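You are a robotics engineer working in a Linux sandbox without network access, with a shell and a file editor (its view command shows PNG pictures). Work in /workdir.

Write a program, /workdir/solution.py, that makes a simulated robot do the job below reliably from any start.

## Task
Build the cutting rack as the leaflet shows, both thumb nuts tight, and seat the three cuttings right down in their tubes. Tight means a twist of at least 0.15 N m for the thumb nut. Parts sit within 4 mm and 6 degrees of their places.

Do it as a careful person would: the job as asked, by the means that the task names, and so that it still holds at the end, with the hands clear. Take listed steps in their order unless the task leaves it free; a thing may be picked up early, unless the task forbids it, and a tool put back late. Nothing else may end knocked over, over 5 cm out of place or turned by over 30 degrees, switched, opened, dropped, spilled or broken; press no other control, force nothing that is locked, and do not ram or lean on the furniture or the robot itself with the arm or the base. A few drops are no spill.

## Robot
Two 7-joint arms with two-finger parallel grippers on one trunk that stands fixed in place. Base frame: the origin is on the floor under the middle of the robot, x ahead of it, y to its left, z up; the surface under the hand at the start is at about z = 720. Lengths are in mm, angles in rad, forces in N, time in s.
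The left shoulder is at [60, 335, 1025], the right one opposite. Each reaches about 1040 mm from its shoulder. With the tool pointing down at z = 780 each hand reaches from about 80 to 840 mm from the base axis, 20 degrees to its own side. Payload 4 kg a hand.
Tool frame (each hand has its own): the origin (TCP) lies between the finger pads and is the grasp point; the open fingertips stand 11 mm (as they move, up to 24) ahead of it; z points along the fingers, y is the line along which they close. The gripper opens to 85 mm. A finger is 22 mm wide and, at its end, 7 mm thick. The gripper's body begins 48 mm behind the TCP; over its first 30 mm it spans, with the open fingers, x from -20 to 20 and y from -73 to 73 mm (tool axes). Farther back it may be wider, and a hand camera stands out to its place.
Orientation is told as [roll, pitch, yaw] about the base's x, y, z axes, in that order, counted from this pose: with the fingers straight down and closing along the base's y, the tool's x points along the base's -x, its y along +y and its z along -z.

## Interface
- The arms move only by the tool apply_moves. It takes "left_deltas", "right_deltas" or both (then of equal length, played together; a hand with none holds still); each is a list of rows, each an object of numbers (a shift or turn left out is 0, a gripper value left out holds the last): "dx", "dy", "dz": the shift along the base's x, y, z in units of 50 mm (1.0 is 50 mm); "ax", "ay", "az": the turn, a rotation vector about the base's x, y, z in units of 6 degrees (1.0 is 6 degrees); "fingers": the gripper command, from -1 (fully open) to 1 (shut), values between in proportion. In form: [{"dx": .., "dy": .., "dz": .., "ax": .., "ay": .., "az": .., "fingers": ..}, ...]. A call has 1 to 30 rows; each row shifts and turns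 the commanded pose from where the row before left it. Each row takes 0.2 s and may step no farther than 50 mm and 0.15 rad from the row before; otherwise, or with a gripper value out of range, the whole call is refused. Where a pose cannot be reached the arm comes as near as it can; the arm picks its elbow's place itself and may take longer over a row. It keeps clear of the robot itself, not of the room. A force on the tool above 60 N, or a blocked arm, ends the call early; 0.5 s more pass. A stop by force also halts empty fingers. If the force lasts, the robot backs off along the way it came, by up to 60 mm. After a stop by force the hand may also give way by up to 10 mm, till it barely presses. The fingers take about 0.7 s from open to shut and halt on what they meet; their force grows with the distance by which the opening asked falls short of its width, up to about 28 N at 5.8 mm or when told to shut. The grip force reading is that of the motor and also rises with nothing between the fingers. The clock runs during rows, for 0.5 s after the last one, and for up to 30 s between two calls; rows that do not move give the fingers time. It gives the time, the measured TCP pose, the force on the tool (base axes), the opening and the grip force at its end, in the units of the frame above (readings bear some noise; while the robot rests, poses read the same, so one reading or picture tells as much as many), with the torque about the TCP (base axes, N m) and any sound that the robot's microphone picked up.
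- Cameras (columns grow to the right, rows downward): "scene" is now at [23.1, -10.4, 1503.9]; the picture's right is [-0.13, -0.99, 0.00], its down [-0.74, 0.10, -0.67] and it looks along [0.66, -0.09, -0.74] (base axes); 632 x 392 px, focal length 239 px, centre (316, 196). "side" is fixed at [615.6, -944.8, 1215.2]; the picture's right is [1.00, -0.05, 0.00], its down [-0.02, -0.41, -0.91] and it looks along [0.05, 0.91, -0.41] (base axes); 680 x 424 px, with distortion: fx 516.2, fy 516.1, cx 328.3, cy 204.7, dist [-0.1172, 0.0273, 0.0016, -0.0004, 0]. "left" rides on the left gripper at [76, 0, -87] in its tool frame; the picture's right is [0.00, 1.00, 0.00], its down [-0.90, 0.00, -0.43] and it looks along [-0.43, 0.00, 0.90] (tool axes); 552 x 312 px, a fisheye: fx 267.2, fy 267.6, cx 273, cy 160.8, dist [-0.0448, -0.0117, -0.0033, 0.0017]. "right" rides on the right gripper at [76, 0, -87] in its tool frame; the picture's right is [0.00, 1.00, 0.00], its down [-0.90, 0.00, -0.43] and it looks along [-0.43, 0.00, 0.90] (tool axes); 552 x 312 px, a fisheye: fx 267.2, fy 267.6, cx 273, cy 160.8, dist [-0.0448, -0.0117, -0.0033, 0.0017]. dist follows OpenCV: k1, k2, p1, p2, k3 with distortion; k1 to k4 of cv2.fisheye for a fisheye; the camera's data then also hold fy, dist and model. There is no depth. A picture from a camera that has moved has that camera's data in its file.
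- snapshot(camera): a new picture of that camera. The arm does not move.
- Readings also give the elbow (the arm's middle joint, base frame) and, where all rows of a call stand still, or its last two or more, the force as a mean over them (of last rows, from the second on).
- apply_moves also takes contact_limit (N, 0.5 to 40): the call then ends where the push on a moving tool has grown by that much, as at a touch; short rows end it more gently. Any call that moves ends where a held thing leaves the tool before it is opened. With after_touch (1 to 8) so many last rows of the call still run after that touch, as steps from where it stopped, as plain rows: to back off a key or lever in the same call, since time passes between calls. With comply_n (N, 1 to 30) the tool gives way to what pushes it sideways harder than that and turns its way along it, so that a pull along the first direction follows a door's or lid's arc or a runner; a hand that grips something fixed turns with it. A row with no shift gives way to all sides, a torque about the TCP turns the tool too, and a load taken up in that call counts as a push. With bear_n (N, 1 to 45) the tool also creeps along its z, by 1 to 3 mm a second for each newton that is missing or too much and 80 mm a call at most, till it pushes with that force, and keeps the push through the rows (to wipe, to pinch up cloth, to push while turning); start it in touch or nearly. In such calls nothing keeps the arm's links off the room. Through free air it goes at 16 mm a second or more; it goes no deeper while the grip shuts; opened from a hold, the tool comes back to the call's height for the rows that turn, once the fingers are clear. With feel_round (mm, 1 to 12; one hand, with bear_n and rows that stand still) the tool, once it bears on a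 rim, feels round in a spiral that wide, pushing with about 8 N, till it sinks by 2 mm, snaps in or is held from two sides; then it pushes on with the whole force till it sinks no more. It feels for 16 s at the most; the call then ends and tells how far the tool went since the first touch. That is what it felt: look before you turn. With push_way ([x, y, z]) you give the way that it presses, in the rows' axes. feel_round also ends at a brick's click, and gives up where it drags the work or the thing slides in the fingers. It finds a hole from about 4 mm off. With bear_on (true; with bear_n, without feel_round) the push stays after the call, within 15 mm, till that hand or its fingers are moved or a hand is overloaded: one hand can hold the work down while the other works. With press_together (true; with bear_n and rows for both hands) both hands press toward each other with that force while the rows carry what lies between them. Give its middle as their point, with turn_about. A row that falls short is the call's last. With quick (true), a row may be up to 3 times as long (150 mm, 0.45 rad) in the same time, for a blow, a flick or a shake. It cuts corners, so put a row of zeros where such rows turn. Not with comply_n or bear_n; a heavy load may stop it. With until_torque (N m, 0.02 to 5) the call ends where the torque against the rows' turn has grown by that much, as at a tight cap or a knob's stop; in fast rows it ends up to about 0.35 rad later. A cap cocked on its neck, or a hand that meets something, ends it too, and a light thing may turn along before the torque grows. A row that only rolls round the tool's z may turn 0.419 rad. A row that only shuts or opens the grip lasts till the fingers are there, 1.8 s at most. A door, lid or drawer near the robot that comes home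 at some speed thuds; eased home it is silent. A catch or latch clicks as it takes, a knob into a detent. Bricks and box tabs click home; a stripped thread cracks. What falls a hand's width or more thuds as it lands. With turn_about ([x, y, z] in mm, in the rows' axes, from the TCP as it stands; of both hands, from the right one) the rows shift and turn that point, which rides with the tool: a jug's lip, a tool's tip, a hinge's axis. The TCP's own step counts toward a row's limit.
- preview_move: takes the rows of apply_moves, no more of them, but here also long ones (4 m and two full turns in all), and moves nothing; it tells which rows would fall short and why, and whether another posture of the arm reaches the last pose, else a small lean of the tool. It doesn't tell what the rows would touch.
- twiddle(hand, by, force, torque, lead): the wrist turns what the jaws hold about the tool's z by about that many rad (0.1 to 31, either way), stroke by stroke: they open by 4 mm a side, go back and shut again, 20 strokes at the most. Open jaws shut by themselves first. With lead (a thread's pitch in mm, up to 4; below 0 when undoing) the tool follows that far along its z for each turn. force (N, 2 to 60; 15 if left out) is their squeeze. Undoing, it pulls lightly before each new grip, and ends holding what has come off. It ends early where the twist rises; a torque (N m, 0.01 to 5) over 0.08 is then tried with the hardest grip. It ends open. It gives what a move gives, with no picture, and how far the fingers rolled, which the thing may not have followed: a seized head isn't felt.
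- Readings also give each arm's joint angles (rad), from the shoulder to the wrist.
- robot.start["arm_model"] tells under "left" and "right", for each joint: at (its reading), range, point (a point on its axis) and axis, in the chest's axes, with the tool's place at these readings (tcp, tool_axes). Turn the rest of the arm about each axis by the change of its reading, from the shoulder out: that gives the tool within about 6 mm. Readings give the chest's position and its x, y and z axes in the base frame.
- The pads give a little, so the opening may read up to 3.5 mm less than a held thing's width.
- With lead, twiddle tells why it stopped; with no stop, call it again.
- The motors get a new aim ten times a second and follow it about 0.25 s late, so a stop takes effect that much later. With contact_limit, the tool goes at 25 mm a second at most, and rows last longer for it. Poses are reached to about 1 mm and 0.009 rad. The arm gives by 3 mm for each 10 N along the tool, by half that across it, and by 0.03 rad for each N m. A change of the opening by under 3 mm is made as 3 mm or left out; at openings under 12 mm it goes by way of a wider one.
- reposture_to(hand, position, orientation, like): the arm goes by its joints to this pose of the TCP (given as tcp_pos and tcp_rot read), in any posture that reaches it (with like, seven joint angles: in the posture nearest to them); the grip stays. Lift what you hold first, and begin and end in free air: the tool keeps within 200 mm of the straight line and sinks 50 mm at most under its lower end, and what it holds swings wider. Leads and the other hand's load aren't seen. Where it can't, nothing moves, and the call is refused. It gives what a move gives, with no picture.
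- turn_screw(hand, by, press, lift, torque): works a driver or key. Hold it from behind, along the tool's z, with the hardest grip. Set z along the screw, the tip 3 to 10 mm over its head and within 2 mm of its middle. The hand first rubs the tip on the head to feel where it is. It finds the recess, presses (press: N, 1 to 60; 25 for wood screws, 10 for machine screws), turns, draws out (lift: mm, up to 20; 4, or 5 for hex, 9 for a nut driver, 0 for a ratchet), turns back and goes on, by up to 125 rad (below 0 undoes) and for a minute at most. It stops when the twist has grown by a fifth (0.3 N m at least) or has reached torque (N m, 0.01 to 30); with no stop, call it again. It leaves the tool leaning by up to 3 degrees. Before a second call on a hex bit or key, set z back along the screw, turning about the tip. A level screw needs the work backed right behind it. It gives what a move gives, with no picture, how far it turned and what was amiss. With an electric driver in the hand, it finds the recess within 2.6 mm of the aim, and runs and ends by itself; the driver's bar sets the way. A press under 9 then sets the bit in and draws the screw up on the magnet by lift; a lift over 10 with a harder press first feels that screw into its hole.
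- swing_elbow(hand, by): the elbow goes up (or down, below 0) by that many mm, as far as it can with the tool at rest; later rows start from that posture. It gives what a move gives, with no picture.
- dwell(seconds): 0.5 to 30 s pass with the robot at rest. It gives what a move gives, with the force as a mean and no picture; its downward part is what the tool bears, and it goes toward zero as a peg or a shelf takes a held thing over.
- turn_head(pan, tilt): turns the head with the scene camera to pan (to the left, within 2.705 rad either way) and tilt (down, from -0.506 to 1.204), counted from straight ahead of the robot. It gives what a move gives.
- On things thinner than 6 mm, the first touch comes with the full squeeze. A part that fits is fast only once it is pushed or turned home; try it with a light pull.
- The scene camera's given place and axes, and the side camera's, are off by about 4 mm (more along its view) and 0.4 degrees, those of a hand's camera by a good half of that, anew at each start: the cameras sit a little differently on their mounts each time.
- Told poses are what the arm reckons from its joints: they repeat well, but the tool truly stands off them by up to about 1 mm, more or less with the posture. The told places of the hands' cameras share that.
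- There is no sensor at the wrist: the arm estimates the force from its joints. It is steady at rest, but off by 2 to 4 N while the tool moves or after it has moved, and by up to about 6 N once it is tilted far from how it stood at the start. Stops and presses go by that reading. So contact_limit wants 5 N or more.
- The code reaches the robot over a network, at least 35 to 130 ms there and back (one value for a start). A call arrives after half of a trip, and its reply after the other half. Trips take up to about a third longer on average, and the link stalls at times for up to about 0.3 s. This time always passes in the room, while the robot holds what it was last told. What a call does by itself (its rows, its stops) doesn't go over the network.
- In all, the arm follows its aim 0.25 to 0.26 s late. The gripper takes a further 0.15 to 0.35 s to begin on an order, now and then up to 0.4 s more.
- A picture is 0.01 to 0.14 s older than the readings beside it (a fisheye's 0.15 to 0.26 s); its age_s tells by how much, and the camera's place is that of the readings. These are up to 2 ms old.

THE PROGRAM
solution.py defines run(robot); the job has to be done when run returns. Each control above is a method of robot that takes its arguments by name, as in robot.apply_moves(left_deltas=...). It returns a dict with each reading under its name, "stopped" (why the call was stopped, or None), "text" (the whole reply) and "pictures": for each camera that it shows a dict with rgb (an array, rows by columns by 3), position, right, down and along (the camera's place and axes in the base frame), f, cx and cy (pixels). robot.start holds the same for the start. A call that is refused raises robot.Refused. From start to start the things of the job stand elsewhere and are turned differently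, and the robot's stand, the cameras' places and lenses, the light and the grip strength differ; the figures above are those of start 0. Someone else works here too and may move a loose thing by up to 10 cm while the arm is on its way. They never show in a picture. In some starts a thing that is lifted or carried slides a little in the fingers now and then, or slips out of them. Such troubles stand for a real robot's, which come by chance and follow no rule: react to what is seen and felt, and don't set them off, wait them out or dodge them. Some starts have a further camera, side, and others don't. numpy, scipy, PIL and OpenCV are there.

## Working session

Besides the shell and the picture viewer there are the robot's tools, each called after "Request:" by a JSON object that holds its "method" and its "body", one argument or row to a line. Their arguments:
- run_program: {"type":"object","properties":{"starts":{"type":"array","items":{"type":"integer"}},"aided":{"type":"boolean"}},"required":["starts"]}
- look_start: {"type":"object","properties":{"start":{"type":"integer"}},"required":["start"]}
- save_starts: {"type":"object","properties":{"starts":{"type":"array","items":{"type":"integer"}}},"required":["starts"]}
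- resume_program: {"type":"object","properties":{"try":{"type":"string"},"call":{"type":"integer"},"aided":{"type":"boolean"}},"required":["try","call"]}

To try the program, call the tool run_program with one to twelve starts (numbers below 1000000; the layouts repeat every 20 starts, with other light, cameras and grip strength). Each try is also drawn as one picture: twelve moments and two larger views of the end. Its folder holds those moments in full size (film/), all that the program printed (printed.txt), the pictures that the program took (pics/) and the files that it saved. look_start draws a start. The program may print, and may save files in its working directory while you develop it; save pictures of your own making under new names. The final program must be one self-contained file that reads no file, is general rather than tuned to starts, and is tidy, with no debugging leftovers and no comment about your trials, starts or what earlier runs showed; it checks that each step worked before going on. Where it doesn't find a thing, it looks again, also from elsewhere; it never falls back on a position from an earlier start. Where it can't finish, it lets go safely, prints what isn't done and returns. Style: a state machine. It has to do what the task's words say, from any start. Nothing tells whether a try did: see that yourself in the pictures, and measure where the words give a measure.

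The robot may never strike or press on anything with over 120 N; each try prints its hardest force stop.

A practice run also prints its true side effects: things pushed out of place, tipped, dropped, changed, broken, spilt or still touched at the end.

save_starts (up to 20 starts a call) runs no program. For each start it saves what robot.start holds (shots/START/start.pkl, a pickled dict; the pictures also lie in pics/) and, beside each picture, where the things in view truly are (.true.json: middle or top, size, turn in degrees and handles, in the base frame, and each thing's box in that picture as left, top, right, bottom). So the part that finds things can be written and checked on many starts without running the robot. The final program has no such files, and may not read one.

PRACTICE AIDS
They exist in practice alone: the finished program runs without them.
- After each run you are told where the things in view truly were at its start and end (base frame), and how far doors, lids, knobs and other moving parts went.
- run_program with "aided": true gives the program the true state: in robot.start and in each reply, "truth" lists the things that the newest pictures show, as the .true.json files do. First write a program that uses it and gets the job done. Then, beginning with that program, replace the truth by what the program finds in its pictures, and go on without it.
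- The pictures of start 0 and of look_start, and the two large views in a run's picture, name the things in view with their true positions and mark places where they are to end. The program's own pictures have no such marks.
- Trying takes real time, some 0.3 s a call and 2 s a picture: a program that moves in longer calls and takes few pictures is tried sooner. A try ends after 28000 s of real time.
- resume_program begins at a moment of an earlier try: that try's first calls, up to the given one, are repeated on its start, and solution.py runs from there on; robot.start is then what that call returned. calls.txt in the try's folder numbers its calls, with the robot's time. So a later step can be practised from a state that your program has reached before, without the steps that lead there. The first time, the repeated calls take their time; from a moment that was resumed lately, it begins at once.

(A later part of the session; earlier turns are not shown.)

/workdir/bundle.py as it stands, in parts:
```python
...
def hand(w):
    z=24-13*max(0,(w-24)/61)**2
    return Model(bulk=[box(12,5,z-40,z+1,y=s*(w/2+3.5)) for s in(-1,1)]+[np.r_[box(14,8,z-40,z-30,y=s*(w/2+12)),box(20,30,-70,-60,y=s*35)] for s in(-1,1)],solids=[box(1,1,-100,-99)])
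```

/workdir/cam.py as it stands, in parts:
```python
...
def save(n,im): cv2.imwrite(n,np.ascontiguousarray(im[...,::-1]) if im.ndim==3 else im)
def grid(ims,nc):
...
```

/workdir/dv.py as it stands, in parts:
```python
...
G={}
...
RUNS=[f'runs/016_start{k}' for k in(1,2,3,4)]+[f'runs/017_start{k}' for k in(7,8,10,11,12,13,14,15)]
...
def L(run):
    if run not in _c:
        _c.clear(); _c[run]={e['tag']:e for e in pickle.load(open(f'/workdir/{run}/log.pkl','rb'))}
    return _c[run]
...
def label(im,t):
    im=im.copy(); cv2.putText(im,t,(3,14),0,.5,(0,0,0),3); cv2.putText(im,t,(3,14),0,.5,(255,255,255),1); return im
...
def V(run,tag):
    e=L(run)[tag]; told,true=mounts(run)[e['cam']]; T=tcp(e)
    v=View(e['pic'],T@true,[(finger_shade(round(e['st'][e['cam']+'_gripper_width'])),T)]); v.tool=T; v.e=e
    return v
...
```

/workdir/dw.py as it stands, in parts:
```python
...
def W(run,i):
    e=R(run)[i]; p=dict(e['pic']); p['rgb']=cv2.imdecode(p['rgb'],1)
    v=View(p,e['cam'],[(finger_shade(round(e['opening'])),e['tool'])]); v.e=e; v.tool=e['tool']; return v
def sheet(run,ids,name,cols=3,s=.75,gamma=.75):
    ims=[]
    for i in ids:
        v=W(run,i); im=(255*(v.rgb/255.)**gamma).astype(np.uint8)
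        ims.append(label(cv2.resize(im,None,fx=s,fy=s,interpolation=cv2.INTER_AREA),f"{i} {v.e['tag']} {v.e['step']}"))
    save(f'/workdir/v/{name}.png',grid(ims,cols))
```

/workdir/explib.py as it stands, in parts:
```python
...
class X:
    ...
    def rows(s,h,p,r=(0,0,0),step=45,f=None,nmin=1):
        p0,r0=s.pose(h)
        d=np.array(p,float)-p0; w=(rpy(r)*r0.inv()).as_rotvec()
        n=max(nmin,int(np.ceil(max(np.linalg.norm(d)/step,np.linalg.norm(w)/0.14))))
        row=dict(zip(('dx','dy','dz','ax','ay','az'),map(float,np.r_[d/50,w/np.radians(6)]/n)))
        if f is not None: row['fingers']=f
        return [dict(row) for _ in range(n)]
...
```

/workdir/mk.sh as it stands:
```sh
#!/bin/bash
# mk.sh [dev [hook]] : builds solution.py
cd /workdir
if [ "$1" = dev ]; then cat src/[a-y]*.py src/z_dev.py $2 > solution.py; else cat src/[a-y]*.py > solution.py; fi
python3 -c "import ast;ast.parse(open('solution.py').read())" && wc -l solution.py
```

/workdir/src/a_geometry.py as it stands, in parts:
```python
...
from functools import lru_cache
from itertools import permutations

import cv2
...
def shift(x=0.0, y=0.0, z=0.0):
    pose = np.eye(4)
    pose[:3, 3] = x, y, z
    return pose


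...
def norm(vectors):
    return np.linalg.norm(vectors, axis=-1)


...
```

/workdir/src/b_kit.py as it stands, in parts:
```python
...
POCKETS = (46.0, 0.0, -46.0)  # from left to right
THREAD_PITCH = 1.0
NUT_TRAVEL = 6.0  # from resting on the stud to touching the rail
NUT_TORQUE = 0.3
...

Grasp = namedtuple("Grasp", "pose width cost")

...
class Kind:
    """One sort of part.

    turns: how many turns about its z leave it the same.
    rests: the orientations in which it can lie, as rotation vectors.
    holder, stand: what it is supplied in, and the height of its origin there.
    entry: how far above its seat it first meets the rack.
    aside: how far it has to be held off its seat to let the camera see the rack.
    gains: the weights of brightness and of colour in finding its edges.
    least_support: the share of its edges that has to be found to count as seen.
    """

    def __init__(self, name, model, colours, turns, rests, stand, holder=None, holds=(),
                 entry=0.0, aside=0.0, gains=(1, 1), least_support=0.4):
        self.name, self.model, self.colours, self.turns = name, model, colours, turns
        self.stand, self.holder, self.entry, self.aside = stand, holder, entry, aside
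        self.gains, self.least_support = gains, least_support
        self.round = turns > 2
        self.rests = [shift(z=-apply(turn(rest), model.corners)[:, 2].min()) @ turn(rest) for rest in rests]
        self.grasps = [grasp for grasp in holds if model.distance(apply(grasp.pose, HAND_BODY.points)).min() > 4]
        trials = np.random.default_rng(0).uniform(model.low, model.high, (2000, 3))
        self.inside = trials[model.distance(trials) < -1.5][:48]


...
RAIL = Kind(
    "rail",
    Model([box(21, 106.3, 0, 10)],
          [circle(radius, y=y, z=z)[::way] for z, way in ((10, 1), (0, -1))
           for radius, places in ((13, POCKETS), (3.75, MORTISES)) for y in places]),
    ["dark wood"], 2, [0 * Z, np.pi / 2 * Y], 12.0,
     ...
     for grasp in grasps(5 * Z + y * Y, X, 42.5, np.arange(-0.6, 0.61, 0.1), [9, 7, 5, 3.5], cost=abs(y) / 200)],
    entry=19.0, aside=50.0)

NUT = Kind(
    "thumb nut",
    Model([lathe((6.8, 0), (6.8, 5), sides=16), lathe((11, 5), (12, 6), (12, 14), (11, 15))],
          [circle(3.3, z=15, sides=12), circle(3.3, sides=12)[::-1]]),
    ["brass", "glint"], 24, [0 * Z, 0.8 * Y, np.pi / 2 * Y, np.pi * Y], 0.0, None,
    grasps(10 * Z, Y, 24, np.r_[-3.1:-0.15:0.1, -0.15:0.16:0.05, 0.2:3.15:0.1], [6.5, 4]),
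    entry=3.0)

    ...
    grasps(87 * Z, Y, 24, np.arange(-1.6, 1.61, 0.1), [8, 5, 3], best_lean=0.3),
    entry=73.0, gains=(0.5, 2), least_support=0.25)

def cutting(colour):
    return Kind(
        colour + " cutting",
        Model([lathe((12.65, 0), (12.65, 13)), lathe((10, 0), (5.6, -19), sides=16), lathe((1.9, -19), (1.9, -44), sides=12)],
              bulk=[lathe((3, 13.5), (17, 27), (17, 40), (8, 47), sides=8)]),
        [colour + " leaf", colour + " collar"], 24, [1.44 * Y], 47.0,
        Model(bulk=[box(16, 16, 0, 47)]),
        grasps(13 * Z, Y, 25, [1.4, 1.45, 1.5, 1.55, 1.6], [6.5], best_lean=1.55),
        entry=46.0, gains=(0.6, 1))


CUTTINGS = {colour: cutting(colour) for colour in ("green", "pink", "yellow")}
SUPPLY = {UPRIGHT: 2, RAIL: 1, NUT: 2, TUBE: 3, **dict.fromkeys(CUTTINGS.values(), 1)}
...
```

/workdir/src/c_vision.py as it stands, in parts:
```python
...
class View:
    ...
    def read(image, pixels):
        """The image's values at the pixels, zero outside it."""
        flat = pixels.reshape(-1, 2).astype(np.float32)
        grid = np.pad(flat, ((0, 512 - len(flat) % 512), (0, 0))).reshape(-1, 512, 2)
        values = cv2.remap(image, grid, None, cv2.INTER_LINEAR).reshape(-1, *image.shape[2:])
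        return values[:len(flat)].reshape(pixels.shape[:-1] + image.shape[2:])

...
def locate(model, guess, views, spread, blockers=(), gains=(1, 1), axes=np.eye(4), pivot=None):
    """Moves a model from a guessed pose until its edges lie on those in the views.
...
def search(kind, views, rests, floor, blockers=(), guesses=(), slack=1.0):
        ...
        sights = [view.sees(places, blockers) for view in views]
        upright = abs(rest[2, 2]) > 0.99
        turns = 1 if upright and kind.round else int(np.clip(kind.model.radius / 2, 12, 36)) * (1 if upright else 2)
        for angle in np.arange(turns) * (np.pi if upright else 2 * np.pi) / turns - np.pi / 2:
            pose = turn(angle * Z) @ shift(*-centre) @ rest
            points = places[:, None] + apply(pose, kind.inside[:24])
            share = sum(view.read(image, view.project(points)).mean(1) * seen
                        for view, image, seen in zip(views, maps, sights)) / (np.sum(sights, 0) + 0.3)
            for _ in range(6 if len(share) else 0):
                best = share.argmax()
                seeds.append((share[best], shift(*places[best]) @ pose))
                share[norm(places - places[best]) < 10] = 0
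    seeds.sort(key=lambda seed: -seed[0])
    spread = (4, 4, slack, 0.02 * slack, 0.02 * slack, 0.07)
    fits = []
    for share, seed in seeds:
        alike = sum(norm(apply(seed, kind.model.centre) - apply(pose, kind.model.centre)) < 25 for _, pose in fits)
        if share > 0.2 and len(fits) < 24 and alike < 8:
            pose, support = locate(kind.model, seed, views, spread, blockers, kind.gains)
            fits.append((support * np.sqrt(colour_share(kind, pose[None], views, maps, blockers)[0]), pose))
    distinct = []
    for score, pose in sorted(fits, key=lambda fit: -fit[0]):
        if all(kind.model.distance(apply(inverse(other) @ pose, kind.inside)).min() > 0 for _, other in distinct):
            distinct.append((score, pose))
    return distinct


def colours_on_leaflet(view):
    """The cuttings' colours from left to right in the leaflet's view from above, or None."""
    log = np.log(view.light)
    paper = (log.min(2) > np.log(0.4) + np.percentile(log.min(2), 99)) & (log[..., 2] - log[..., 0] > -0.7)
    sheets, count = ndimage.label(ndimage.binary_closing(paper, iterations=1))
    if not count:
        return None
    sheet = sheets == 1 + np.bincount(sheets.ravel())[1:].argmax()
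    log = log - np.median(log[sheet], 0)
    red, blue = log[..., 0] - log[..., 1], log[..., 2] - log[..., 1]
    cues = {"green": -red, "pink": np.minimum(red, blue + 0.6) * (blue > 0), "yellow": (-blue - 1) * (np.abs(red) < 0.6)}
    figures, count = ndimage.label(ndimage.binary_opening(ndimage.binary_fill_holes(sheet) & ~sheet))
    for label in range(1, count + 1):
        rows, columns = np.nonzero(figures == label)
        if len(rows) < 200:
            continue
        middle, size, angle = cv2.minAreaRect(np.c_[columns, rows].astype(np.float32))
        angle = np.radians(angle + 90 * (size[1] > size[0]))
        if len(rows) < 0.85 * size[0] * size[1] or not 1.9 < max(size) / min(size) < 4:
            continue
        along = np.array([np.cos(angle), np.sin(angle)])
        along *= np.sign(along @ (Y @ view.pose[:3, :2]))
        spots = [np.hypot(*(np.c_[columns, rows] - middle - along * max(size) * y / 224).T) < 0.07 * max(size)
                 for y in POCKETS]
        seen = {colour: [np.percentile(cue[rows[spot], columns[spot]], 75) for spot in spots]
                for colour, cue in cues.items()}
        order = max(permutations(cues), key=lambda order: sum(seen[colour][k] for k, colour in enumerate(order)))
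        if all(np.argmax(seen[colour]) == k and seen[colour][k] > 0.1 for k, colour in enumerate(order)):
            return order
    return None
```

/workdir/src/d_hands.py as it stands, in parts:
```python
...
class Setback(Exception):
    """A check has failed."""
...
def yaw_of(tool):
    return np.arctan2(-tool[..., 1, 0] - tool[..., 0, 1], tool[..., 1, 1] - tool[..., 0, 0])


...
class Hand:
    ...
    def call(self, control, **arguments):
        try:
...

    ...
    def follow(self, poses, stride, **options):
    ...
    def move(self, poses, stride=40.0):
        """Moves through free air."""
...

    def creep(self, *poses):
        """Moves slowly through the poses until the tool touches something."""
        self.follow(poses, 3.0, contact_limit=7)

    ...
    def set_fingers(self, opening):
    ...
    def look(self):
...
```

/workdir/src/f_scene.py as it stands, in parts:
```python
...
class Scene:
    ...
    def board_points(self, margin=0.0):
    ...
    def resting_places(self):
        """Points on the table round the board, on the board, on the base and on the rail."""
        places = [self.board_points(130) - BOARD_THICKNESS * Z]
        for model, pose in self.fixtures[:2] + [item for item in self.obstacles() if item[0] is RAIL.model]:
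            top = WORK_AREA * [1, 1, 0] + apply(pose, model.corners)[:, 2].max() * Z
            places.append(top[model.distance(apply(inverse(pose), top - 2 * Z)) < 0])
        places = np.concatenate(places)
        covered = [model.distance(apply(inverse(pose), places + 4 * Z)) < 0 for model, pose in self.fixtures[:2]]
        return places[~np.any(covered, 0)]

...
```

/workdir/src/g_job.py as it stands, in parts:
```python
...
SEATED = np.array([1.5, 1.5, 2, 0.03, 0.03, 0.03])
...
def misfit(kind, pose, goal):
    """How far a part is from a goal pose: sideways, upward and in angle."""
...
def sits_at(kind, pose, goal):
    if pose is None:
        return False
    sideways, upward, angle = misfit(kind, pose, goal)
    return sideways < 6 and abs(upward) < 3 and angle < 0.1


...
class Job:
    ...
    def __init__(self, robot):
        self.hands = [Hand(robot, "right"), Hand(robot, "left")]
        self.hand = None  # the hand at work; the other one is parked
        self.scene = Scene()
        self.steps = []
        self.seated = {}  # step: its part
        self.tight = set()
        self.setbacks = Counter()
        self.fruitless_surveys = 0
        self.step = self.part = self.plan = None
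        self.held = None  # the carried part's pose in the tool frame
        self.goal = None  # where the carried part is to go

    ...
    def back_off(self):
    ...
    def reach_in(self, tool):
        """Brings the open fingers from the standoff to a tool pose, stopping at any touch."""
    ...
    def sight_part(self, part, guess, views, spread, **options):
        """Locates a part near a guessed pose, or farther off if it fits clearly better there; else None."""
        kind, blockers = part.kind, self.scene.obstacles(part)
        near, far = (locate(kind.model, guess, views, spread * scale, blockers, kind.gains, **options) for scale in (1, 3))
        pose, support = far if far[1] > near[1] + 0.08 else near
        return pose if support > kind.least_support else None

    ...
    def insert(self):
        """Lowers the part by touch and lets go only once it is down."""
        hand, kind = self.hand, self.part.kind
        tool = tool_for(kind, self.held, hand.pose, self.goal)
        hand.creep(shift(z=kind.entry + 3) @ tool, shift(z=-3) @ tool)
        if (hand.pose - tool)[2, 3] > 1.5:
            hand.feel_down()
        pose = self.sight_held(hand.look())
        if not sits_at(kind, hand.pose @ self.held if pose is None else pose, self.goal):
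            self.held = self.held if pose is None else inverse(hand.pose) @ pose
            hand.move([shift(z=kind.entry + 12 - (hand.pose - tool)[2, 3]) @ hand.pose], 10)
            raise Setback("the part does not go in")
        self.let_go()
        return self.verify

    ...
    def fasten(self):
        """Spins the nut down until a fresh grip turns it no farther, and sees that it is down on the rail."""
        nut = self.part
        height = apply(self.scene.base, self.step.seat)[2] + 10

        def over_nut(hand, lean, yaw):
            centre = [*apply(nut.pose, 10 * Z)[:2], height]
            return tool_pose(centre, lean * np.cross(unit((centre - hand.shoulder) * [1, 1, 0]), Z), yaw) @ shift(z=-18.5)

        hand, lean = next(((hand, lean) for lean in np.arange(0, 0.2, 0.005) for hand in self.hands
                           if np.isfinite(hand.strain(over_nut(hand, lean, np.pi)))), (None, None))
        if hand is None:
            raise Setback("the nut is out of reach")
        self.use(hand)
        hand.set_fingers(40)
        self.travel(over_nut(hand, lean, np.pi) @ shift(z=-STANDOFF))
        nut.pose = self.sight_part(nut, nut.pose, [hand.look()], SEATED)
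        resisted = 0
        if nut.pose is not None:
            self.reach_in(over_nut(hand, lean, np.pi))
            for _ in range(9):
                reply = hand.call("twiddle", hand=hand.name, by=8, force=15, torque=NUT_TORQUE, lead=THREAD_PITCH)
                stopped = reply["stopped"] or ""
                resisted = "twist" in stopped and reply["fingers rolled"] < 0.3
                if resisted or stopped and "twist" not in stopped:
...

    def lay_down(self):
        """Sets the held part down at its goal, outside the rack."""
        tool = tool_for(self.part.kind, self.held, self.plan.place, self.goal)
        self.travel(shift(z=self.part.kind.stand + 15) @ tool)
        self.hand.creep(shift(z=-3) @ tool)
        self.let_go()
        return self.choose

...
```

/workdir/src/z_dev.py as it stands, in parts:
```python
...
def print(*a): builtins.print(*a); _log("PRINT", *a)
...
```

```bash
cd /workdir && ls runs/020_start0 && grep -n "twiddle" runs/020_start0/log.txt | cut -c1-330 && cat dw.py && cat /tmp/tp.py
```

```text
calls.txt
film
film.png
log.txt
pics
printed.txt
solution.py
views.pkl
190: 225.6     r twiddle 0 {'by': 8, 'force': 15, 'torque': 0.3, 'lead': 1.0} -> [ 718.1 -164.7  846.7] f[   0   -1 -100] y1.42 j7 -1.8 w35.6 F [0.2, 0.3, 0.6]  fingers rolled: 7.994
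192: 269.7     r twiddle 0 {'by': 8, 'force': 15, 'torque': 0.3, 'lead': 1.0} -> [ 718.6 -165.7  848. ] f[   0    0 -100] y2.84 j7 -0.5 w35.6 F [0.5, 0.9, -0.3]  fingers rolled: 7.994
194: 305.4     r twiddle 0 {'by': 8, 'force': 15, 'torque': 0.3, 'lead': 1.0} -> [ 717.8 -163.8  848.3] f[   1    0 -100] y1.12 j7 -2.1 w35.6 F [0.8, 0.4, -0.9]  fingers rolled: 7.994
196: 350.0     r twiddle 0 {'by': 8, 'force': 15, 'torque': 0.3, 'lead': 1.0} -> [ 719.6 -164.9  847.8] f[  -1   -1 -100] y2.55 j7 -0.8 w35.6 F [-0.9, -0.5, -0.1]  fingers rolled: 7.994
198: 391.4     r twiddle 0 {'by': 8, 'force': 15, 'torque': 0.3, 'lead': 1.0} -> [ 719.9 -165.1  848.9] f[   0    0 -100] y-2.90 j7 -0.0 w35.6 F [1.3, -1.3, -0.5] the twist at the wrist rose to the torque asked for fingers rolled: 6.196
200: 405.1     r twiddle 0 {'by': 8, 'force': 15, 'torque': 0.3, 'lead': 1.0} -> [ 718.7 -164.7  849.3] f[   0    0 -100] y2.85 j7 -0.5 w35.6 F [1.4, -0.4, -0.2] the twist at the wrist rose to the torque asked for fingers rolled: 0.384
202: 418.8     r twiddle 0 {'by': 8, 'force': 15, 'torque': 0.3, 'lead': 1.0} -> [ 720.  -166.5  849. ] f[   0    0 -100] y2.31 j7 -1.0 w35.6 F [0.6, -0.5, -0.7] the twist at the wrist rose to the torque asked for fingers rolled: 0.384
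204: 432.5     r twiddle 0 {'by': 8, 'force': 15, 'torque': 0.3, 'lead': 1.0} -> [ 718.7 -165.8  848.4] f[   0    0 -100] y1.77 j7 -1.5 w35.6 F [-0.8, 0.1, -0.7] the twist at the wrist rose to the torque asked for fingers rolled: 0.384
206: 446.2     r twiddle 0 {'by': 8, 'force': 15, 'torque': 0.3, 'lead': 1.0} -> [ 718.4 -165.7  848.6] f[   0    0 -100] y1.24 j7 -2.0 w35.6 F [1.8, -0.5, -0.6] the twist at the wrist rose to the torque asked for fingers rolled: 0.384
"""offline helpers for harness runs"""
from dv import *
KINDS={k.name:k for k in SUPPLY}
_r={}
def R(run):
    if run not in _r:
        if len(_r)>3: _r.clear()
        _r[run]=pickle.load(open(f'/workdir/runs/{run}/views.pkl','rb'))
    return _r[run]
def W(run,i):
    e=R(run)[i]; p=dict(e['pic']); p['rgb']=cv2.imdecode(p['rgb'],1)
    v=View(p,e['cam'],[(finger_shade(round(e['opening'])),e['tool'])]); v.e=e; v.tool=e['tool']; return v
def sheet(run,ids,name,cols=3,s=.75,gamma=.75):
    ims=[]
    for i in ids:
        v=W(run,i); im=(255*(v.rgb/255.)**gamma).astype(np.uint8)
        ims.append(label(cv2.resize(im,None,fx=s,fy=s,interpolation=cv2.INTER_AREA),f"{i} {v.e['tag']} {v.e['step']}"))
    save(f'/workdir/v/{name}.png',grid(ims,cols))
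import sys; sys.path.insert(0,'/workdir')
from dv import *
import time
class R: start=pickle.load(open('/workdir/shots/0/start.pkl','rb'))
hands=[Hand(R,n) for n in('left','right')]
B=shift(718,-75,752)
parts=[(UPRIGHT,shift(703,160,746)),(UPRIGHT,shift(703,235,746)),(RAIL,shift(848,-75,744)),(NUT,shift(608,160,732)),(NUT,shift(608,235,732))]+[(TUBE,shift(698,y,732)) for y in(-290,-359,-428)]+[(CUTTINGS[c],shift(613,y,779)) for c,y in(('green',-364),('pink',-433),('yellow',-295))]
fixed=[(BASE.model,B),(BASE.holder,shift(718,-75,732))]+[(k.holder,placed(p,[*p[:2,3],732])) for k,p in parts if k.holder]
steps=assembly_steps(['green','pink','yellow'])
def desc(T,h): return f"{np.round(T[:3,3])} lean {np.round(T[:3,2],2)} yaw {nearest_angle(yaw_of(T),h.middle_yaw):.2f} reach {norm(T[:3,3]-WRIST*T[:3,2]-h.shoulder):.0f}"
if __name__=='__main__':
  for i,s in enumerate(steps):
    k,p=parts[i]; obs=fixed+[(kk.model,pp) for j,(kk,pp) in enumerate(parts) if j!=i]; t=time.time()
    goal=B@shift(*s.seat)@shift(z=6*(k is NUT))
    pl=plan_transfer(hands,k,p,goal,obs)
    print(s.name,round(time.time()-t,2),len(k.grasps),pl and (round(pl.cost,2),pl.hand.name,round(pl.grasp.cost,2),pl.grasp.width))
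    if pl:
        for T in(pl.pick,pl.place): print('    ',desc(T,pl.hand),'room',round(room_at(T,pl.grasp.width,9,obs),1),'open',roomy_opening(T,pl.grasp.width,obs))
    parts[i]=(k,B@shift(*s.seat))
```

```bash
cd /workdir && sed -n 1,40p runs/020_start0/log.txt | cut -c1-220; ls runs | tail -30
```

```text
   0.0 GET_READY 
   0.0     look 0 mount 0.87
   2.1     r repostu 0 {'position': [430, -380, 1000], 'orientation': [0, 0, 0]} -> [ 429.6 -380.1 1000.3] f[   0    0 -100] y0.00 j7 2.8 w85.2 F [0.7, -0.6, 0.1] 
   2.1     look 1 mount 0.90
   5.6     l repostu 0 {'position': [430, 380, 1000], 'orientation': [0, 0, 0]} -> [ 429.9  380.6 1000. ] f[   0    0 -100] y-0.00 j7 2.9 w85.2 F [1.0, -1.5, -1.3] 
   5.6 SURVEY 
  12.2     r apply_m 30  -> [ 589.8 -298.6  959.5] f[ 57   0 -82] y3.14 j7 -0.4 w85.2 F [0.8, -0.8, -0.2] 
  12.2     look 2 mount 0.87
  15.6     r apply_m 13  -> [589.1 -49.9 959.5] f[ 56  -1 -83] y3.14 j7 -1.1 w85.2 F [1.1, -0.9, -0.5] 
  15.6     look 3 mount 0.87
  20.0     r apply_m 18  -> [ 430.8 -380.  1000.2] f[ 29   0 -96] y-2.59 j7 0.8 w85.2 F [0.8, -1.1, -0.4] 
  26.6     l apply_m 30  -> [589.2 198.5 959.4] f[ 56  -1 -83] y3.14 j7 -0.8 w85.2 F [-1.4, 0.9, -0.1] 
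  26.6     look 4 mount 0.90
  26.6       search base 1 4.8s 0.71 [719 -75 752] t0; 0.22 [982 283 752] t0
  26.6       search upright 1 1.3s 0.72 [704 236 745] t1; 0.68 [704 161 745] t0
  26.6       search rail 1 2.2s 0.69 [849 -75 745] t0
  26.6       search thumb nut 1 0.4s 0.68 [609 160 731] t1; 0.62 [608 237 731] t0; 0.04 [606 -98 732] t0; 0.03 [612 -38 732] t0
  26.6       search tube 1 0.4s 0.42 [ 700 -360  733] t1; 0.39 [ 700 -290  733] t1; 0.26 [ 705 -309  733] t1
  26.6       search green cutting 1 0.4s 0.49 [ 613 -364  780] t1
  26.6       search pink cutting 1 0.3s 0.60 [ 613 -429  778] t1
  26.6       search yellow cutting 1 0.3s 0.42 [ 614 -296  780] t0
  38.8     l apply_m 7  -> [679.5 226.4 942.2] f[ 48   0 -88] y3.14 j7 -0.5 w85.2 F [-0.7, -0.9, -0.4] 
  38.8     look 5 mount 0.90
  42.6     l apply_m 15  -> [430.5 379.6 999.9] f[ 30   0 -95] y2.61 j7 0.7 w85.2 F [-0.2, -0.2, -0.4] 
  47.8     r apply_m 23  -> [677.7  36.7 941.9] f[ 48   0 -88] y-3.14 j7 -0.8 w85.2 F [-0.9, -0.1, -0.6] 
  47.8     look 6 
  51.0     r apply_m 12  -> [ 680.  -185.3  942.6] f[ 48   0 -88] y-3.14 j7 -0.5 w85.2 F [-0.2, -0.3, -0.5] 
  51.0     look 7 
  54.2     r apply_m 12  -> [ 678.2 -405.1  942.5] f[ 48   0 -88] y3.13 j7 0.1 w85.2 F [0.1, -1.0, -0.4] 
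  54.2     look 8 
  54.2       search tube 1 0.5s 0.53 [ 700 -429  733] t1; 0.23 [ 697 -457  734] t2; 0.17 [ 699 -260  733] t1; 0.00 [ 700 -289  732] t1
  54.2       search tube 2 1.4s 0.39 [700 400 732] t91; 0.34 [727 399 737] t93
  54.2 READ_LEAFLET 
  60.4     r apply_m 17  -> [ 849.5 -114.8  922.9] f[ 98   0 -22] y-3.14 j7 -0.2 w85.2 F [0.4, -2.3, 0.2] 
  60.4     look 9 
  62.4     r apply_m 6  -> [ 888.6 -165.4  912. ] f[ 96   0 -27] y3.14 j7 -0.2 w85.2 F [0.2, -1.3, -0.4] 
  62.4     look 10 
  62.4        ['green cutting', 'pink cutting', 'yellow cutting']
  62.4 PLAN_MOVE right upright
  62.4       plan right 0.17 [697.7 160.7 793.6] [ 56.   0. -83.] [ 712.5 -164.9  801. ] [ 56.  -0. -83.] ruled out [0, 0]
008_start0
009_start0
010_start0
011_start0
012_start0
013_start0
014_start0
015_start0
016_start1
016_start2
016_start3
016_start4
017_start10
017_start11
017_start12
017_start13
017_start14
017_start15
017_start4
017_start5
017_start6
017_start7
017_start8
017_start9
018_start0
019_start0
020_start0
021_start0
022_start0
023_start0
```

```bash
cd /workdir && cat dv.py | head -60 && python3 -c "
from dw import *
sheet('020_start0',[9,10],'leaf',cols=2,s=1.0,gamma=1)
"; sed -n 41,189p runs/020_start0/log.txt | grep -v "search" | cut -c1-200 | sed -n 95,150p
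```

```text
"""offline helpers"""
import pickle,glob,sys,os
import numpy as np, cv2
from cam import save,grid
G={}
for f in sorted(glob.glob('/workdir/src/[a-y]*.py')): exec(compile(open(f).read(),f,'exec'),G)
globals().update({k:v for k,v in G.items() if not k.startswith('__')})
np.set_printoptions(precision=2,suppress=True,linewidth=170)
RUNS=[f'runs/016_start{k}' for k in(1,2,3,4)]+[f'runs/017_start{k}' for k in(7,8,10,11,12,13,14,15)]
_c={}
def L(run):
    if run not in _c:
        _c.clear(); _c[run]={e['tag']:e for e in pickle.load(open(f'/workdir/{run}/log.pkl','rb'))}
    return _c[run]
def campose(p):
    T=np.eye(4); T[:3,:3]=Rotation.from_matrix(np.c_[p['right'],p['down'],p['along']]).as_matrix(); T[:3,3]=p['position']; return T
def tcp(e):
    h=e['cam']; T=np.eye(4); T[:3,:3]=Rotation.from_euler('xyz',e['st'][h+'_tcp_rot']).as_matrix(); T=T@DOWN; T[:3,3]=e['st'][h+'_tcp_pos']; return T
def overlay(view,items,s=3,crop=None,pad=15,gamma=.75,blockers=()):
    E=[Edges(m,T,view,blockers) for m,T in items]
    U=np.concatenate([e.pixels for e in E])
    H,W=view.rgb.shape[:2]
    if crop is None:
        if len(U)==0: crop=(0,0,W,H)
        else: crop=(max(0,int(U[:,0].min()-pad)),max(0,int(U[:,1].min()-pad)),min(W,int(U[:,0].max()+pad)),min(H,int(U[:,1].max()+pad)))
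    x0,y0,x1,y1=crop
    if s>20: s=s/max(x1-x0,y1-y0)
    im=(255*(view.rgb[y0:y1,x0:x1]/255.)**gamma).astype(np.uint8)
    im=cv2.resize(im,None,fx=s,fy=s,interpolation=cv2.INTER_CUBIC)
    for k,e in enumerate(E):
        for u in e.pixels: cv2.circle(im,(int(((u[0]-x0+.5)*s-.5)*16),int(((u[1]-y0+.5)*s-.5)*16)),14,[(0,255,0),(0,255,255),(255,0,255),(0,80,255)][k%4],-1,cv2.LINE_AA,4)
    return im
def label(im,t):
    im=im.copy(); cv2.putText(im,t,(3,14),0,.5,(0,0,0),3); cv2.putText(im,t,(3,14),0,.5,(255,255,255),1); return im
def vec(A,B):
    "B relative to A in A's axes: mm, degrees"
    D=inverse(A)@B; return np.r_[D[:3,3],np.degrees(Rotation.from_matrix(D[:3,:3]).as_rotvec())]
def ortho(view,T,x0,x1,y0,y1,s):
    "plane z=0 of T; columns along y, rows along x"
    xs=np.arange(x0,x1,1/s); ys=np.arange(y0,y1,1/s)
    P=np.stack(np.broadcast_arrays(xs[:,None],ys[None],0.),-1)
    return cv2.remap(view.rgb,view.project(apply(T,P)).astype(np.float32),None,cv2.INTER_CUBIC)
def rule(im,x0,x1,y0,y1,s,step=10,col=(0,255,255)):
    im=np.ascontiguousarray(np.clip(im,0,255).astype(np.uint8))
    for x in np.arange(np.ceil(x0/step)*step,x1,step):
        cv2.putText(im,f'{x:g}',(0,int((x-x0)*s)+4),0,.35,(0,0,255),1)
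        for y in np.arange(np.ceil(y0/step)*step,y1,step): cv2.circle(im,(int(round((y-y0)*s)),int(round((x-x0)*s))),1,col,-1)
    for y in np.arange(np.ceil(y0/step)*step,y1,step): cv2.putText(im,f'{y:g}',(int((y-y0)*s)-8,10),0,.35,(0,0,255),1)
    return im
def truth(e,n): return [t for t in e['st']['truth'] if n in t['name']]
_m={}
def mounts(run):
    if run not in _m:
        k=int(run.split('start')[1]); st=pickle.load(open(f'/workdir/shots/{k}/start.pkl','rb')); _m[run]={}
        for h in('left','right'):
            p=st['pictures'][h]; told=inverse(tcp(dict(cam=h,st=st)))@camera_pose(p)
            _m[run][h]=(told,true_mount(p,told,st[h+'_gripper_width'])[0])
    return _m[run]
def V(run,tag):
    e=L(run)[tag]; told,true=mounts(run)[e['cam']]; T=tcp(e)
 155.7       fit rack 0.71 [717.1 -75.  752.6] moved [-2.3 -0.1  0.3] [ 0.1  0.1 -0.1] tilt 0.1 
 155.7       fit rail 0.87 [718.  -75.3 809.8] moved [ 0.9 -0.2 -0.8] [ 0.1 -3.2  0. ] tilt 3.1 TRUE [718.0, -76.0, 815.0] err [-0.2  0.6 -0.2] yaw -90.0 tilt 0
 155.7       fit rail 0.87 [718.1 -75.3 809.8] moved [ 0.9 -0.2 -0.8] [ 0.1 -3.7  0. ] tilt 3.6 TRUE [718.0, -76.0, 815.0] err [-0.2  0.6 -0.2] yaw -90.0 tilt 0
 155.7 PLAN_MOVE right thumb nut
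 155.7       plan right 0.44 [603.7 155.  759.8] [ 27.  26. -92.] [ 711.6 -166.9  854.6] [ 38.  10. -92.] ruled out [0, 0]
 155.7 APPROACH right thumb nut
 158.5     r apply_m 1  -> [ 706.  -128.5  864.2] f[ 19  47 -86] y-1.52 j7 1.9 w52.0 F [1.3, 0.0, -1.6] 
 162.3     r apply_m 16  -> [591.4 143.8 801.5] f[ 28  27 -92] y-2.36 j7 0.6 w52.0 F [0.8, -0.7, -1.1] 
 162.3     look 23 
 162.3       fit thumb nut 0.71 [607.6 160.6 731.7] moved [-1.5  0.4  0.2] [1.5 1.3 0.1] tilt 1.6 TRUE [608.0, 160.0, 739.0] err [-0.2  0.5  0.2] yaw -90.0 tilt 0
 162.3       fit thumb nut 0.76 [606.7 162.1 732.8] moved [-2.3  1.9  1.4] [7.5 5.1 1.2] tilt 8.6 TRUE [608.0, 160.0, 739.0] err [-0.6  1.2  1.2] yaw -90.0 tilt 0
 162.3 PICK right thumb nut
 163.6     r apply_m 2  -> [593.6 145.5 791.9] f[ 27  26 -93] y-2.36 j7 0.6 w52.0 F [1.3, 0.0, -0.7] 
 166.8     r apply_m 13 {'contact_limit': 7} -> [602.  155.1 760.3] f[ 28  26 -93] y-2.36 j7 0.5 w52.0 F [0.7, -0.7, -0.7] 
 168.2     r apply_m 1  -> [602.  155.1 760.3] f[ 28  26 -93] y-2.36 j7 0.5 w23.2 F [1.1, -0.5, -0.4] 
 168.2 ALIGN right thumb nut
 172.4     r apply_m 18  -> [ 711.1 -167.2  880. ] f[ 38  10 -92] y-2.88 j7 0.6 w23.2 F [1.0, 0.1, -1.0] 
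 172.4     look 24 
 172.4       fit thumb nut 0.66 [ 719.7 -164.7  852.1] moved [1.1 0.3 0.4] [ 1.  -2.8  0.1] tilt 3.1 TRUE [719.0, -165.0, 859.0] err [0.3 0.1 0.6] yaw -119.0 tilt 1
 172.4       fit thumb nut 0.71 [ 711.9 -166.9  848.8] moved [-6.7 -1.8 -2.9] [-6.6 23.7 -0.2] tilt 24.5 TRUE [719.0, -165.0, 859.0] err [-4.1 -1.  -3.4] yaw -119.0 tilt 1
 172.4       fit rack 0.80 [717.7 -75.2 751.9] moved [-1.7 -0.3 -0.4] [-0.1 -0.1 -0.2] tilt 0.1 
 172.4       fit upright 0.85 [ 717.3 -165.6  752. ] moved [ 0.1 -0.4  0. ] [ 0.1 -0.  -0.1] tilt 0.1 TRUE [717.0, -166.0, 783.0] err [0.2 0.4 0.5] yaw -90.0 tilt 0
 174.1     r apply_m 4  -> [ 709.6 -167.8  879.1] f[ 34   9 -94] y-2.88 j7 0.5 w23.2 F [1.4, -0.7, 0.1] 
 174.1     look 25 
 174.1       fit thumb nut 0.66 [ 716.7 -166.   852.6] moved [-0.3 -0.1  1.8] [-0.5  2.6 -0. ] tilt 2.1 TRUE [716.0, -166.0, 858.0] err [0.9 0.1 2.1] yaw -119.0 tilt 2
 174.1       fit thumb nut 0.73 [ 708.9 -167.9  849.1] moved [-8.1 -2.  -1.7] [-7.1 28.9 -0. ] tilt 29.3 TRUE [716.0, -166.0, 858.0] err [-3.5 -1.  -2.3] yaw -119.0 tilt 2
 174.1       fit rack 0.80 [717.7 -75.9 752. ] moved [-1.7 -0.9 -0.3] [-0.1 -0.1 -0.2] tilt 0.2 
 174.1       fit upright 0.84 [ 717.3 -166.   752.2] moved [ 0.1 -0.2  0. ] [ 0. -0. -0.] tilt 0.1 TRUE [717.0, -166.0, 783.0] err [0.2 0.  0.7] yaw -90.0 tilt 0
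 175.8     r apply_m 4  -> [ 709.7 -167.7  877.6] f[ 37   9 -92] y-2.89 j7 0.5 w23.2 F [1.9, 0.1, -0.6] 
 175.8     look 26 
 175.8       fit thumb nut 0.65 [ 718.2 -165.7  850.6] moved [ 0.4  0.1 -0.8] [ 0.4 -2.2  0. ] tilt 2.3 TRUE [717.0, -166.0, 857.0] err [0.9 0.2 1.1] yaw -120.0 tilt 0
 175.8       fit thumb nut 0.73 [ 711.9 -167.2  846.4] moved [-5.9 -1.3 -5. ] [-4.4 18.3 -0.2] tilt 18.8 TRUE [717.0, -166.0, 857.0] err [-2.8 -0.6 -3.5] yaw -120.0 tilt 0
 175.8       fit rack 0.79 [717.7 -75.9 751.8] moved [-1.7 -0.9 -0.5] [-0.1 -0.1 -0.2] tilt 0.1 
 175.8       fit upright 0.84 [ 717.3 -166.2  751.9] moved [ 0.2 -0.3  0. ] [ 0.1 -0.  -0.1] tilt 0.1 TRUE [717.0, -166.0, 783.0] err [ 0.3 -0.2  0.4] yaw -90.0 tilt 0
 177.2     r apply_m 3  -> [ 709.3 -168.1  868.1] f[ 33   8 -94] y-2.88 j7 0.5 w23.2 F [-0.2, -0.7, -0.7] 
 177.2 INSERT right thumb nut
 179.4     r apply_m 8 {'contact_limit': 7} -> [ 710.7 -167.5  854.4] f[ 34   8 -94] y-2.88 j7 0.5 w23.2 F [-2.0, -0.3, 4.9] 
 179.4     look 27 
 179.4       fit thumb nut 0.66 [ 718.5 -165.6  826.5] moved [ 0.2  0.1 -0.7] [ 0.5 -1.9  0. ] tilt 2.4 TRUE [718.0, -166.0, 833.0] err [0.2 0.3 1. ] yaw -120.0 tilt 0
 179.4       fit thumb nut 0.68 [ 719.8 -165.3  825.8] moved [ 1.4  0.4 -1.4] [  3.4 -11.    0.2] tilt 11.9 TRUE [718.0, -166.0, 833.0] err [0.3 0.3 0.1] yaw -120.0 tilt 0
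 181.3     r apply_m 1  -> [ 710.7 -167.5  854.5] f[ 35   8 -93] y-2.88 j7 0.5 w51.6 F [0.2, -0.1, -0.5] 
 182.9     r apply_m 5  -> [ 694.2 -171.9  892.5] f[ 34   8 -94] y-2.88 j7 0.5 w51.6 F [0.5, -1.1, 0.3] 
 182.9 VERIFY right thumb nut
 182.9     look 28 
 182.9       fit rack 0.72 [718.3 -75.3 752. ] moved [-1.  -0.4 -0.2] [-0.  -0.1  0.2] tilt 0.1 
 182.9       fit thumb nut 0.68 [ 718.6 -165.1  825.5] moved [ 0.3  0.2 -0.5] [ 0.7 -1.4 -0. ] tilt 1.6 TRUE [717.0, -166.0, 833.0] err [1.4 0.8 0. ] yaw -120.0 tilt 0
 182.9       fit thumb nut 0.73 [ 716.4 -165.7  820.7] moved [-1.8 -0.4 -5.4] [-0.7  4.1  0.2] tilt 4.1 TRUE [717.0, -166.0, 833.0] err [-0.   0.4 -4.8] yaw -120.0 tilt 0
 182.9 FASTEN right thumb nut
 184.3     r apply_m 1  -> [ 694.3 -171.8  892.5] f[ 34   8 -94] y-2.88 j7 0.5 w40.4 F [0.4, -1.1, 0.2] 
 186.6     r apply_m 8  -> [ 718.7 -165.8  893.6] f[   0    1 -100] y-3.14 j7 -0.0 w40.4 F [-0.8, -0.4, -0.7] 
 186.6     look 29 
 186.6       fit thumb nut 0.81 [ 719.  -165.7  828.8] moved [ 0.4 -0.6  3.3] [-0.1  1.   0. ] tilt 0.7 TRUE [717.0, -166.0, 833.0] err [1.9 0.2 3.3] yaw -120.0 tilt 0
 186.6       fit thumb nut 0.82 [ 719.5 -165.8  829.8] moved [ 0.9 -0.6  4.3] [-0.1  0.9  0.4] tilt 0.8 TRUE [717.0, -166.0, 833.0] err [2.4 0.1 4.3] yaw -120.0 tilt 0
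 187.8     r apply_m 2  -> [ 719.  -164.9  884.5] f[   0    0 -100] y-3.14 j7 -0.0 w40.4 F [0.0, 0.9, -1.0] 
 191.0     r apply_m 13 {'contact_limit': 7} -> [ 718.4 -166.2  847.7] f[   0    0 -100] y3.14 j7 -0.0 w40.4 F [0.1, 0.4, -0.5] 
```

View /workdir/v/leaf.png

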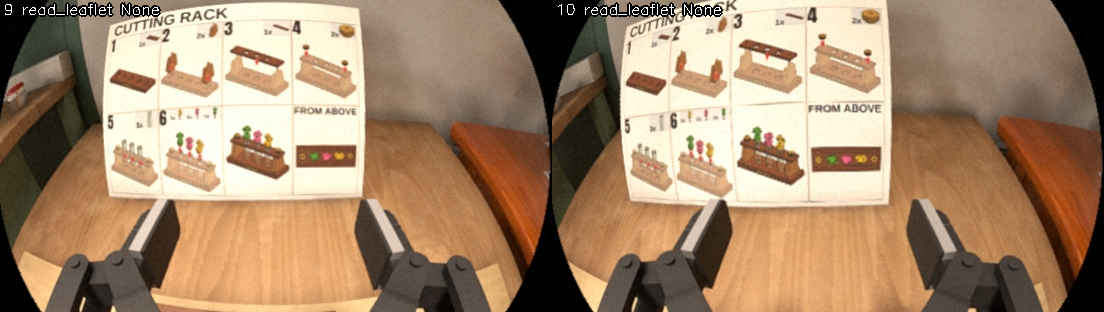

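```bash
cd /workdir && cat > /tmp/lf.py <<'E'
import sys; sys.path.insert(0,'/workdir')
from dw import *
ims=[]
for i in (9,10):
    view=W('020_start0',i)
    log = np.log(view.light)
    paper = (log.min(2) > np.log(0.4) + np.percentile(log.min(2), 99)) & (log[..., 2] - log[..., 0] > -0.7)
    sheets, count = ndimage.label(ndimage.binary_closing(paper, iterations=1))
    sheet = sheets == 1 + np.bincount(sheets.ravel())[1:].argmax()
    f=ndimage.binary_opening(ndimage.binary_fill_holes(sheet) & ~sheet)
    im=np.dstack([sheet*120,f*255,paper*120]).astype(np.uint8)
    ims.append(im[:230,50:400]); print(colours_on_leaflet(view))
save('/workdir/v/lf.png',grid(ims,2))
E
python3 /tmp/lf.py
```

```text
None
('green', 'pink', 'yellow')
```

View /workdir/v/lf.png

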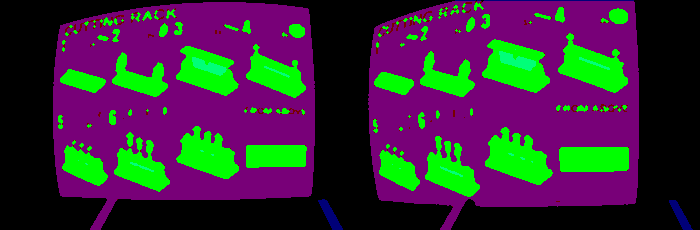

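```bash
cd /workdir && cat > /tmp/lf.py <<'E'
import sys; sys.path.insert(0,'/workdir')
from dw import *
import inspect
src=open('/workdir/src/c_vision.py').read(); src=src[src.index('def colours_on_leaflet'):]
src=src.replace("        if all(np.argmax","        print(len(rows),np.round(size),{k:np.round(v,2) for k,v in seen.items()})\n        if all(np.argmax")
exec(src,G)
for i in (9,10): print(G['colours_on_leaflet'](W('020_start0',i)))
for r in RUNS:
    for t in L(r):
        if 'leaf' in t: print(r,t,G['colours_on_leaflet'](V(r,t)))
E
python3 /tmp/lf.py; sed -n 60,80p dv.py
```

```text
651 [44. 16.] {'green': array([-1.07, -1.07, -1.07], dtype=float32), 'pink': array([0., 0., 0.], dtype=float32), 'yellow': array([ 0.,  0., -0.], dtype=float32)}
1333 [22. 60.] {'green': array([ 0.66, -1.52, -0.62], dtype=float32), 'pink': array([0.  , 1.11, 0.  ], dtype=float32), 'yellow': array([0.34, 0.  , 0.  ], dtype=float32)}
None
599 [39. 17.] {'green': array([-1.02, -1.05, -1.03], dtype=float32), 'pink': array([0., 0., 0.], dtype=float32), 'yellow': array([ 0., -0.,  0.], dtype=float32)}
1716 [24. 69.] {'green': array([ 0.81, -1.41, -0.52], dtype=float32), 'pink': array([0.  , 1.18, 0.  ], dtype=float32), 'yellow': array([ 0.26, -0.  ,  1.09], dtype=float32)}
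('green', 'pink', 'yellow')
    e=L(run)[tag]; told,true=mounts(run)[e['cam']]; T=tcp(e)
    v=View(e['pic'],T@true,[(finger_shade(round(e['st'][e['cam']+'_gripper_width'])),T)]); v.tool=T; v.e=e
    return v
def shape_fit(make,p0,sp,obs,iters=3,br=1):
    "obs: list of dict(views,pose,spread,axes,blockers)"
    from scipy.spatial import cKDTree
    from bundle import collect
    p=np.array(p0,float); sp=np.array(sp,float)
    for it in range(iters):
        m=make(p); dP=[]
        for d in np.eye(len(p)):
            q=make(p+2e-3*d).points; dd=q[cKDTree(q).query(m.points)[1]]-m.points; dd[norm(dd)>.02]=0; dP.append(dd/2e-3)
        dP=np.stack(dP,-1); H=np.diag(1/sp**2); g=-H@(p-p0); RR=[]
        for o in obs:
            ax=o.get('axes',np.eye(4)); Q,o['q']=fit(m,o['pose'],o['views'],o['spread'],ax,blockers=o.get('blockers',()),brightness=br); o['fit']=Q
            if o['q']<.4: continue
            c=apply(o['pose'],m.centre); Js=[];Jp=[];r=[];ww=[]
            for v in o['views']:
                E=Edges(m,Q,v,o.get('blockers',()))
                if not len(E.points): continue
                off,st=E.steps_near(v,3,br); mm=st*np.exp(-.5*(off/1.5)**2); k=mm.argmax(1); i=np.arange(len(k)); pull=np.einsum('ni,nij->nj',E.across,E.jacobian)
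```

```bash
cd /workdir && python3 - <<'E'
import re
p='src/c_vision.py'; s=open(p).read()
a=s.index("    red, blue = log[..., 0] - log[..., 1], log[..., 2] - log[..., 1]\n    cues")
b=s.index("    figures, count = ndimage.label(")
s=s[:a]+s[b:]
a=s.index("        spots = [np.hypot(")
s=s[:a]+'''        order = []
        for y in POCKETS:
            spot = norm(np.c_[columns, rows] - middle - along * max(size) * y / 224) < 0.06 * max(size)
            pixels = log[rows[spot], columns[spot]]
            red, green, blue = pixels[pixels.sum(1) >= np.median(pixels.sum(1))].mean(0)
            order.append(min(INKS, key=lambda ink: norm(np.subtract(INKS[ink], (red - green, blue - green)))))
            #DBG
        if set(order) == set(INKS):
            return order
    return None
'''
open(p,'w').write(s.replace("            #DBG\n",""))
open('/tmp/lfsrc.py','w').write(s[s.index('def colours_on_leaflet'):].replace("#DBG","print('   ',len(rows),np.round([red-green,blue-green,green],2),end='')"))
p='src/b_kit.py'; s=open(p).read()
s=s.replace('''Grasp = namedtuple(''','''# The same two ratios for the cuttings as the leaflet prints them, relative to its paper.
INKS = {"green": (-0.7, -0.7), "pink": (1.3, 0.5), "yellow": (0.55, -1.8)}

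Grasp = namedtuple(''',1)
s=s.replace('for colour in ("green", "pink", "yellow")}','for colour in INKS}')
open(p,'w').write(s)
p='src/a_geometry.py'; s=open(p).read()
s=s.replace("from itertools import permutations\n","")
open(p,'w').write(s)
E
cat > /tmp/lf.py <<'E'
import sys; sys.path.insert(0,'/workdir')
from dw import *
exec(open('/tmp/lfsrc.py').read(),G)
for i in (9,10): print(G['colours_on_leaflet'](W('020_start0',i)))
print(list(L(RUNS[0]))[:14])
for r in RUNS:
    for t in L(r):
        if 'lea' in t or 'lf' in t: print(r[-8:],t,G['colours_on_leaflet'](V(r,t)))
E
python3 /tmp/lf.py
```

```text
    651 [ 1.1  -0.6  -2.27]    651 [ 1.09 -0.56 -2.22]    651 [ 1.11 -0.6  -2.25]    1333 [-0.72 -1.6  -1.16]    1333 [ 1.67  0.54 -1.87]    1333 [ 0.61 -2.08 -0.91]['green', 'pink', 'yellow']
    599 [ 1.05 -0.63 -2.29]    599 [ 1.07 -0.58 -2.31]    599 [ 1.06 -0.56 -2.27]    1716 [-0.86 -1.61 -1.05]    1716 [ 1.57  0.6  -1.8 ]    1716 [ 0.51 -2.06 -0.85]['green', 'pink', 'yellow']
['ovR', 'ovL', 'ovS', 'up0_0far', 'up0_0near', 'up0_0lift', 'up0_0hover', 'up0_0done', 'up1_0far', 'up1_0near', 'up1_0lift', 'up1_0hover', 'up1_0done', 'rail_0far']
```

```bash
cd /workdir && python3 - <<'E'
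def sub(p,a,b,n=1):
    s=open(p).read(); assert a in s,(p,a); open(p,'w').write(s.replace(a,b,n))
K='src/b_kit.py'
sub(K,'INKS = {"green": (-0.7, -0.7), "pink": (1.3, 0.5), "yellow": (0.55, -1.8)}','INKS = {"green": (-0.8, -1.6), "pink": (1.6, 0.55), "yellow": (0.55, -2.05)}')
sub(K,'''    aside: how far it has to be held off its seat to let the camera see the rack.
''','''    aside: how far it has to be held off its seat to let the camera see the rack.
    push: the force with which it is pressed home.
    tolerance: how far from its seat it may seem to be: sideways, upward and in angle.
    leeway: the most that a fit may doubt a guessed pose, where a picture tells little.
''')
sub(K,'''                 entry=0.0, aside=0.0, gains=(1, 1), least_support=0.4):
        self.name, self.model, self.colours, self.turns = name, model, colours, turns
        self.stand, self.holder, self.entry, self.aside = stand, holder, entry, aside
''','''                 entry=0.0, aside=0.0, push=15.0, tolerance=(6, 3, 0.1), leeway=np.inf,
                 gains=(1, 1), least_support=0.4):
        self.name, self.model, self.colours, self.turns = name, model, colours, turns
        self.stand, self.holder, self.entry, self.aside = stand, holder, entry, aside
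        self.push, self.tolerance, self.leeway = push, tolerance, leeway
''')
sub(K,"entry=19.0, aside=50.0)","entry=19.0, aside=75.0)")
sub(K,"    entry=3.0)","    entry=3.0, aside=35.0, tolerance=(7, 10, np.pi), leeway=(9, 9, 0.8, 0.015, 0.015, 0.015))")
sub(K,"entry=73.0, gains","entry=73.0, push=7.0, gains")
sub(K,"entry=46.0, gains","entry=46.0, push=7.0, gains")
H='src/d_hands.py'
sub(H,'''    def creep(self, *poses):
        """Moves slowly through the poses until the tool touches something."""
        self.follow(poses, 3.0, contact_limit=7)''','''    def creep(self, *poses, force=7.0):
        """Moves slowly through the poses until the tool meets that force."""
        self.follow(poses, 3.0, contact_limit=force)''')
V='src/c_vision.py'
sub(V,"for _ in range(6 if len(share) else 0):","for _ in range(max(6, 40 // turns) if len(share) else 0):")
sub(V,"if share > 0.2 and len(fits) < 24 and alike < 8:","if share > 0.2 and len(fits) < 30 and alike < 7:")
S='src/f_scene.py'
sub(S,"self.board_points(130)","self.board_points(60)")
J='src/g_job.py'
sub(J,'''    if pose is None:
        return False
    sideways, upward, angle = misfit(kind, pose, goal)
    return sideways < 6 and abs(upward) < 3 and angle < 0.1
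''','''    return pose is not None and (np.abs(misfit(kind, pose, goal)) < kind.tolerance).all()
''')
sub(J,'''        near, far = (locate(kind.model, guess, views, spread * scale, blockers, kind.gains, **options) for scale in (1, 3))
''','''        near, far = (locate(kind.model, guess, views, np.minimum(spread * scale, kind.leeway), blockers, kind.gains, **options)
                     for scale in (1, 3))
''')
sub(J,'''        hand.creep(shift(z=kind.entry + 3) @ tool, shift(z=-3) @ tool)
        if (hand.pose - tool)[2, 3] > 1.5:
''','''        hand.creep(shift(z=kind.entry + 3) @ tool, shift(z=-3) @ tool, force=kind.push)
        if (hand.pose - tool)[2, 3] > 1.5 and kind is not RAIL:  # feeling round would catch one stud only
''')
sub(J,'''        self.tight = set()
''','''        self.tight = set()
        self.turned = Counter()  # step: how far its nut has been spun
''')
a=open(J).read(); i=a.index('        nut.pose = self.sight_part(nut, nut.pose, [hand.look()], SEATED)'); j=a.index('    def lay_down(self):')
a=a[:i]+'''        seen = self.sight_part(nut, nut.pose, [hand.look()], SEATED)
        if not sits_at(NUT, seen, nut.pose):
            del self.seated[self.step]
            nut.pose = None
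            raise Setback("the nut is not on its stud")
        self.reach_in(over_nut(hand, lean, np.pi))
        for _ in range(9):
            reply = hand.call("twiddle", hand=hand.name, by=8, force=15, torque=NUT_TORQUE, lead=THREAD_PITCH)
            stopped, rolled = reply["stopped"] or "", reply["fingers rolled"]
            self.turned[self.step] += rolled
            resisted = "twist" in stopped and rolled < 0.6
            if resisted or stopped and "twist" not in stopped:
                break
            hand.move([over_nut(hand, lean, yaw_of(hand.pose))], 5)
        hand.set_fingers(45)
        self.back_off()
        if not resisted:
            raise Setback("the nut does not get tight")
        if self.turned[self.step] < 0.6 * 2 * np.pi * NUT_TRAVEL / THREAD_PITCH:
            raise Setback("the nut jams before it is down")
        self.tight.add(self.step)
        nut.pose = shift(z=-NUT_TRAVEL) @ nut.pose
        return self.choose

'''+a[j:]
a=a.replace('"""Spins the nut down until a fresh grip turns it no farther, and sees that it is down on the rail."""','"""Spins the nut down the length of its thread, until a fresh grip turns it no farther."""')
open(J,'w').write(a)
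E
./mk.sh dev
```

```text
1503 solution.py
```

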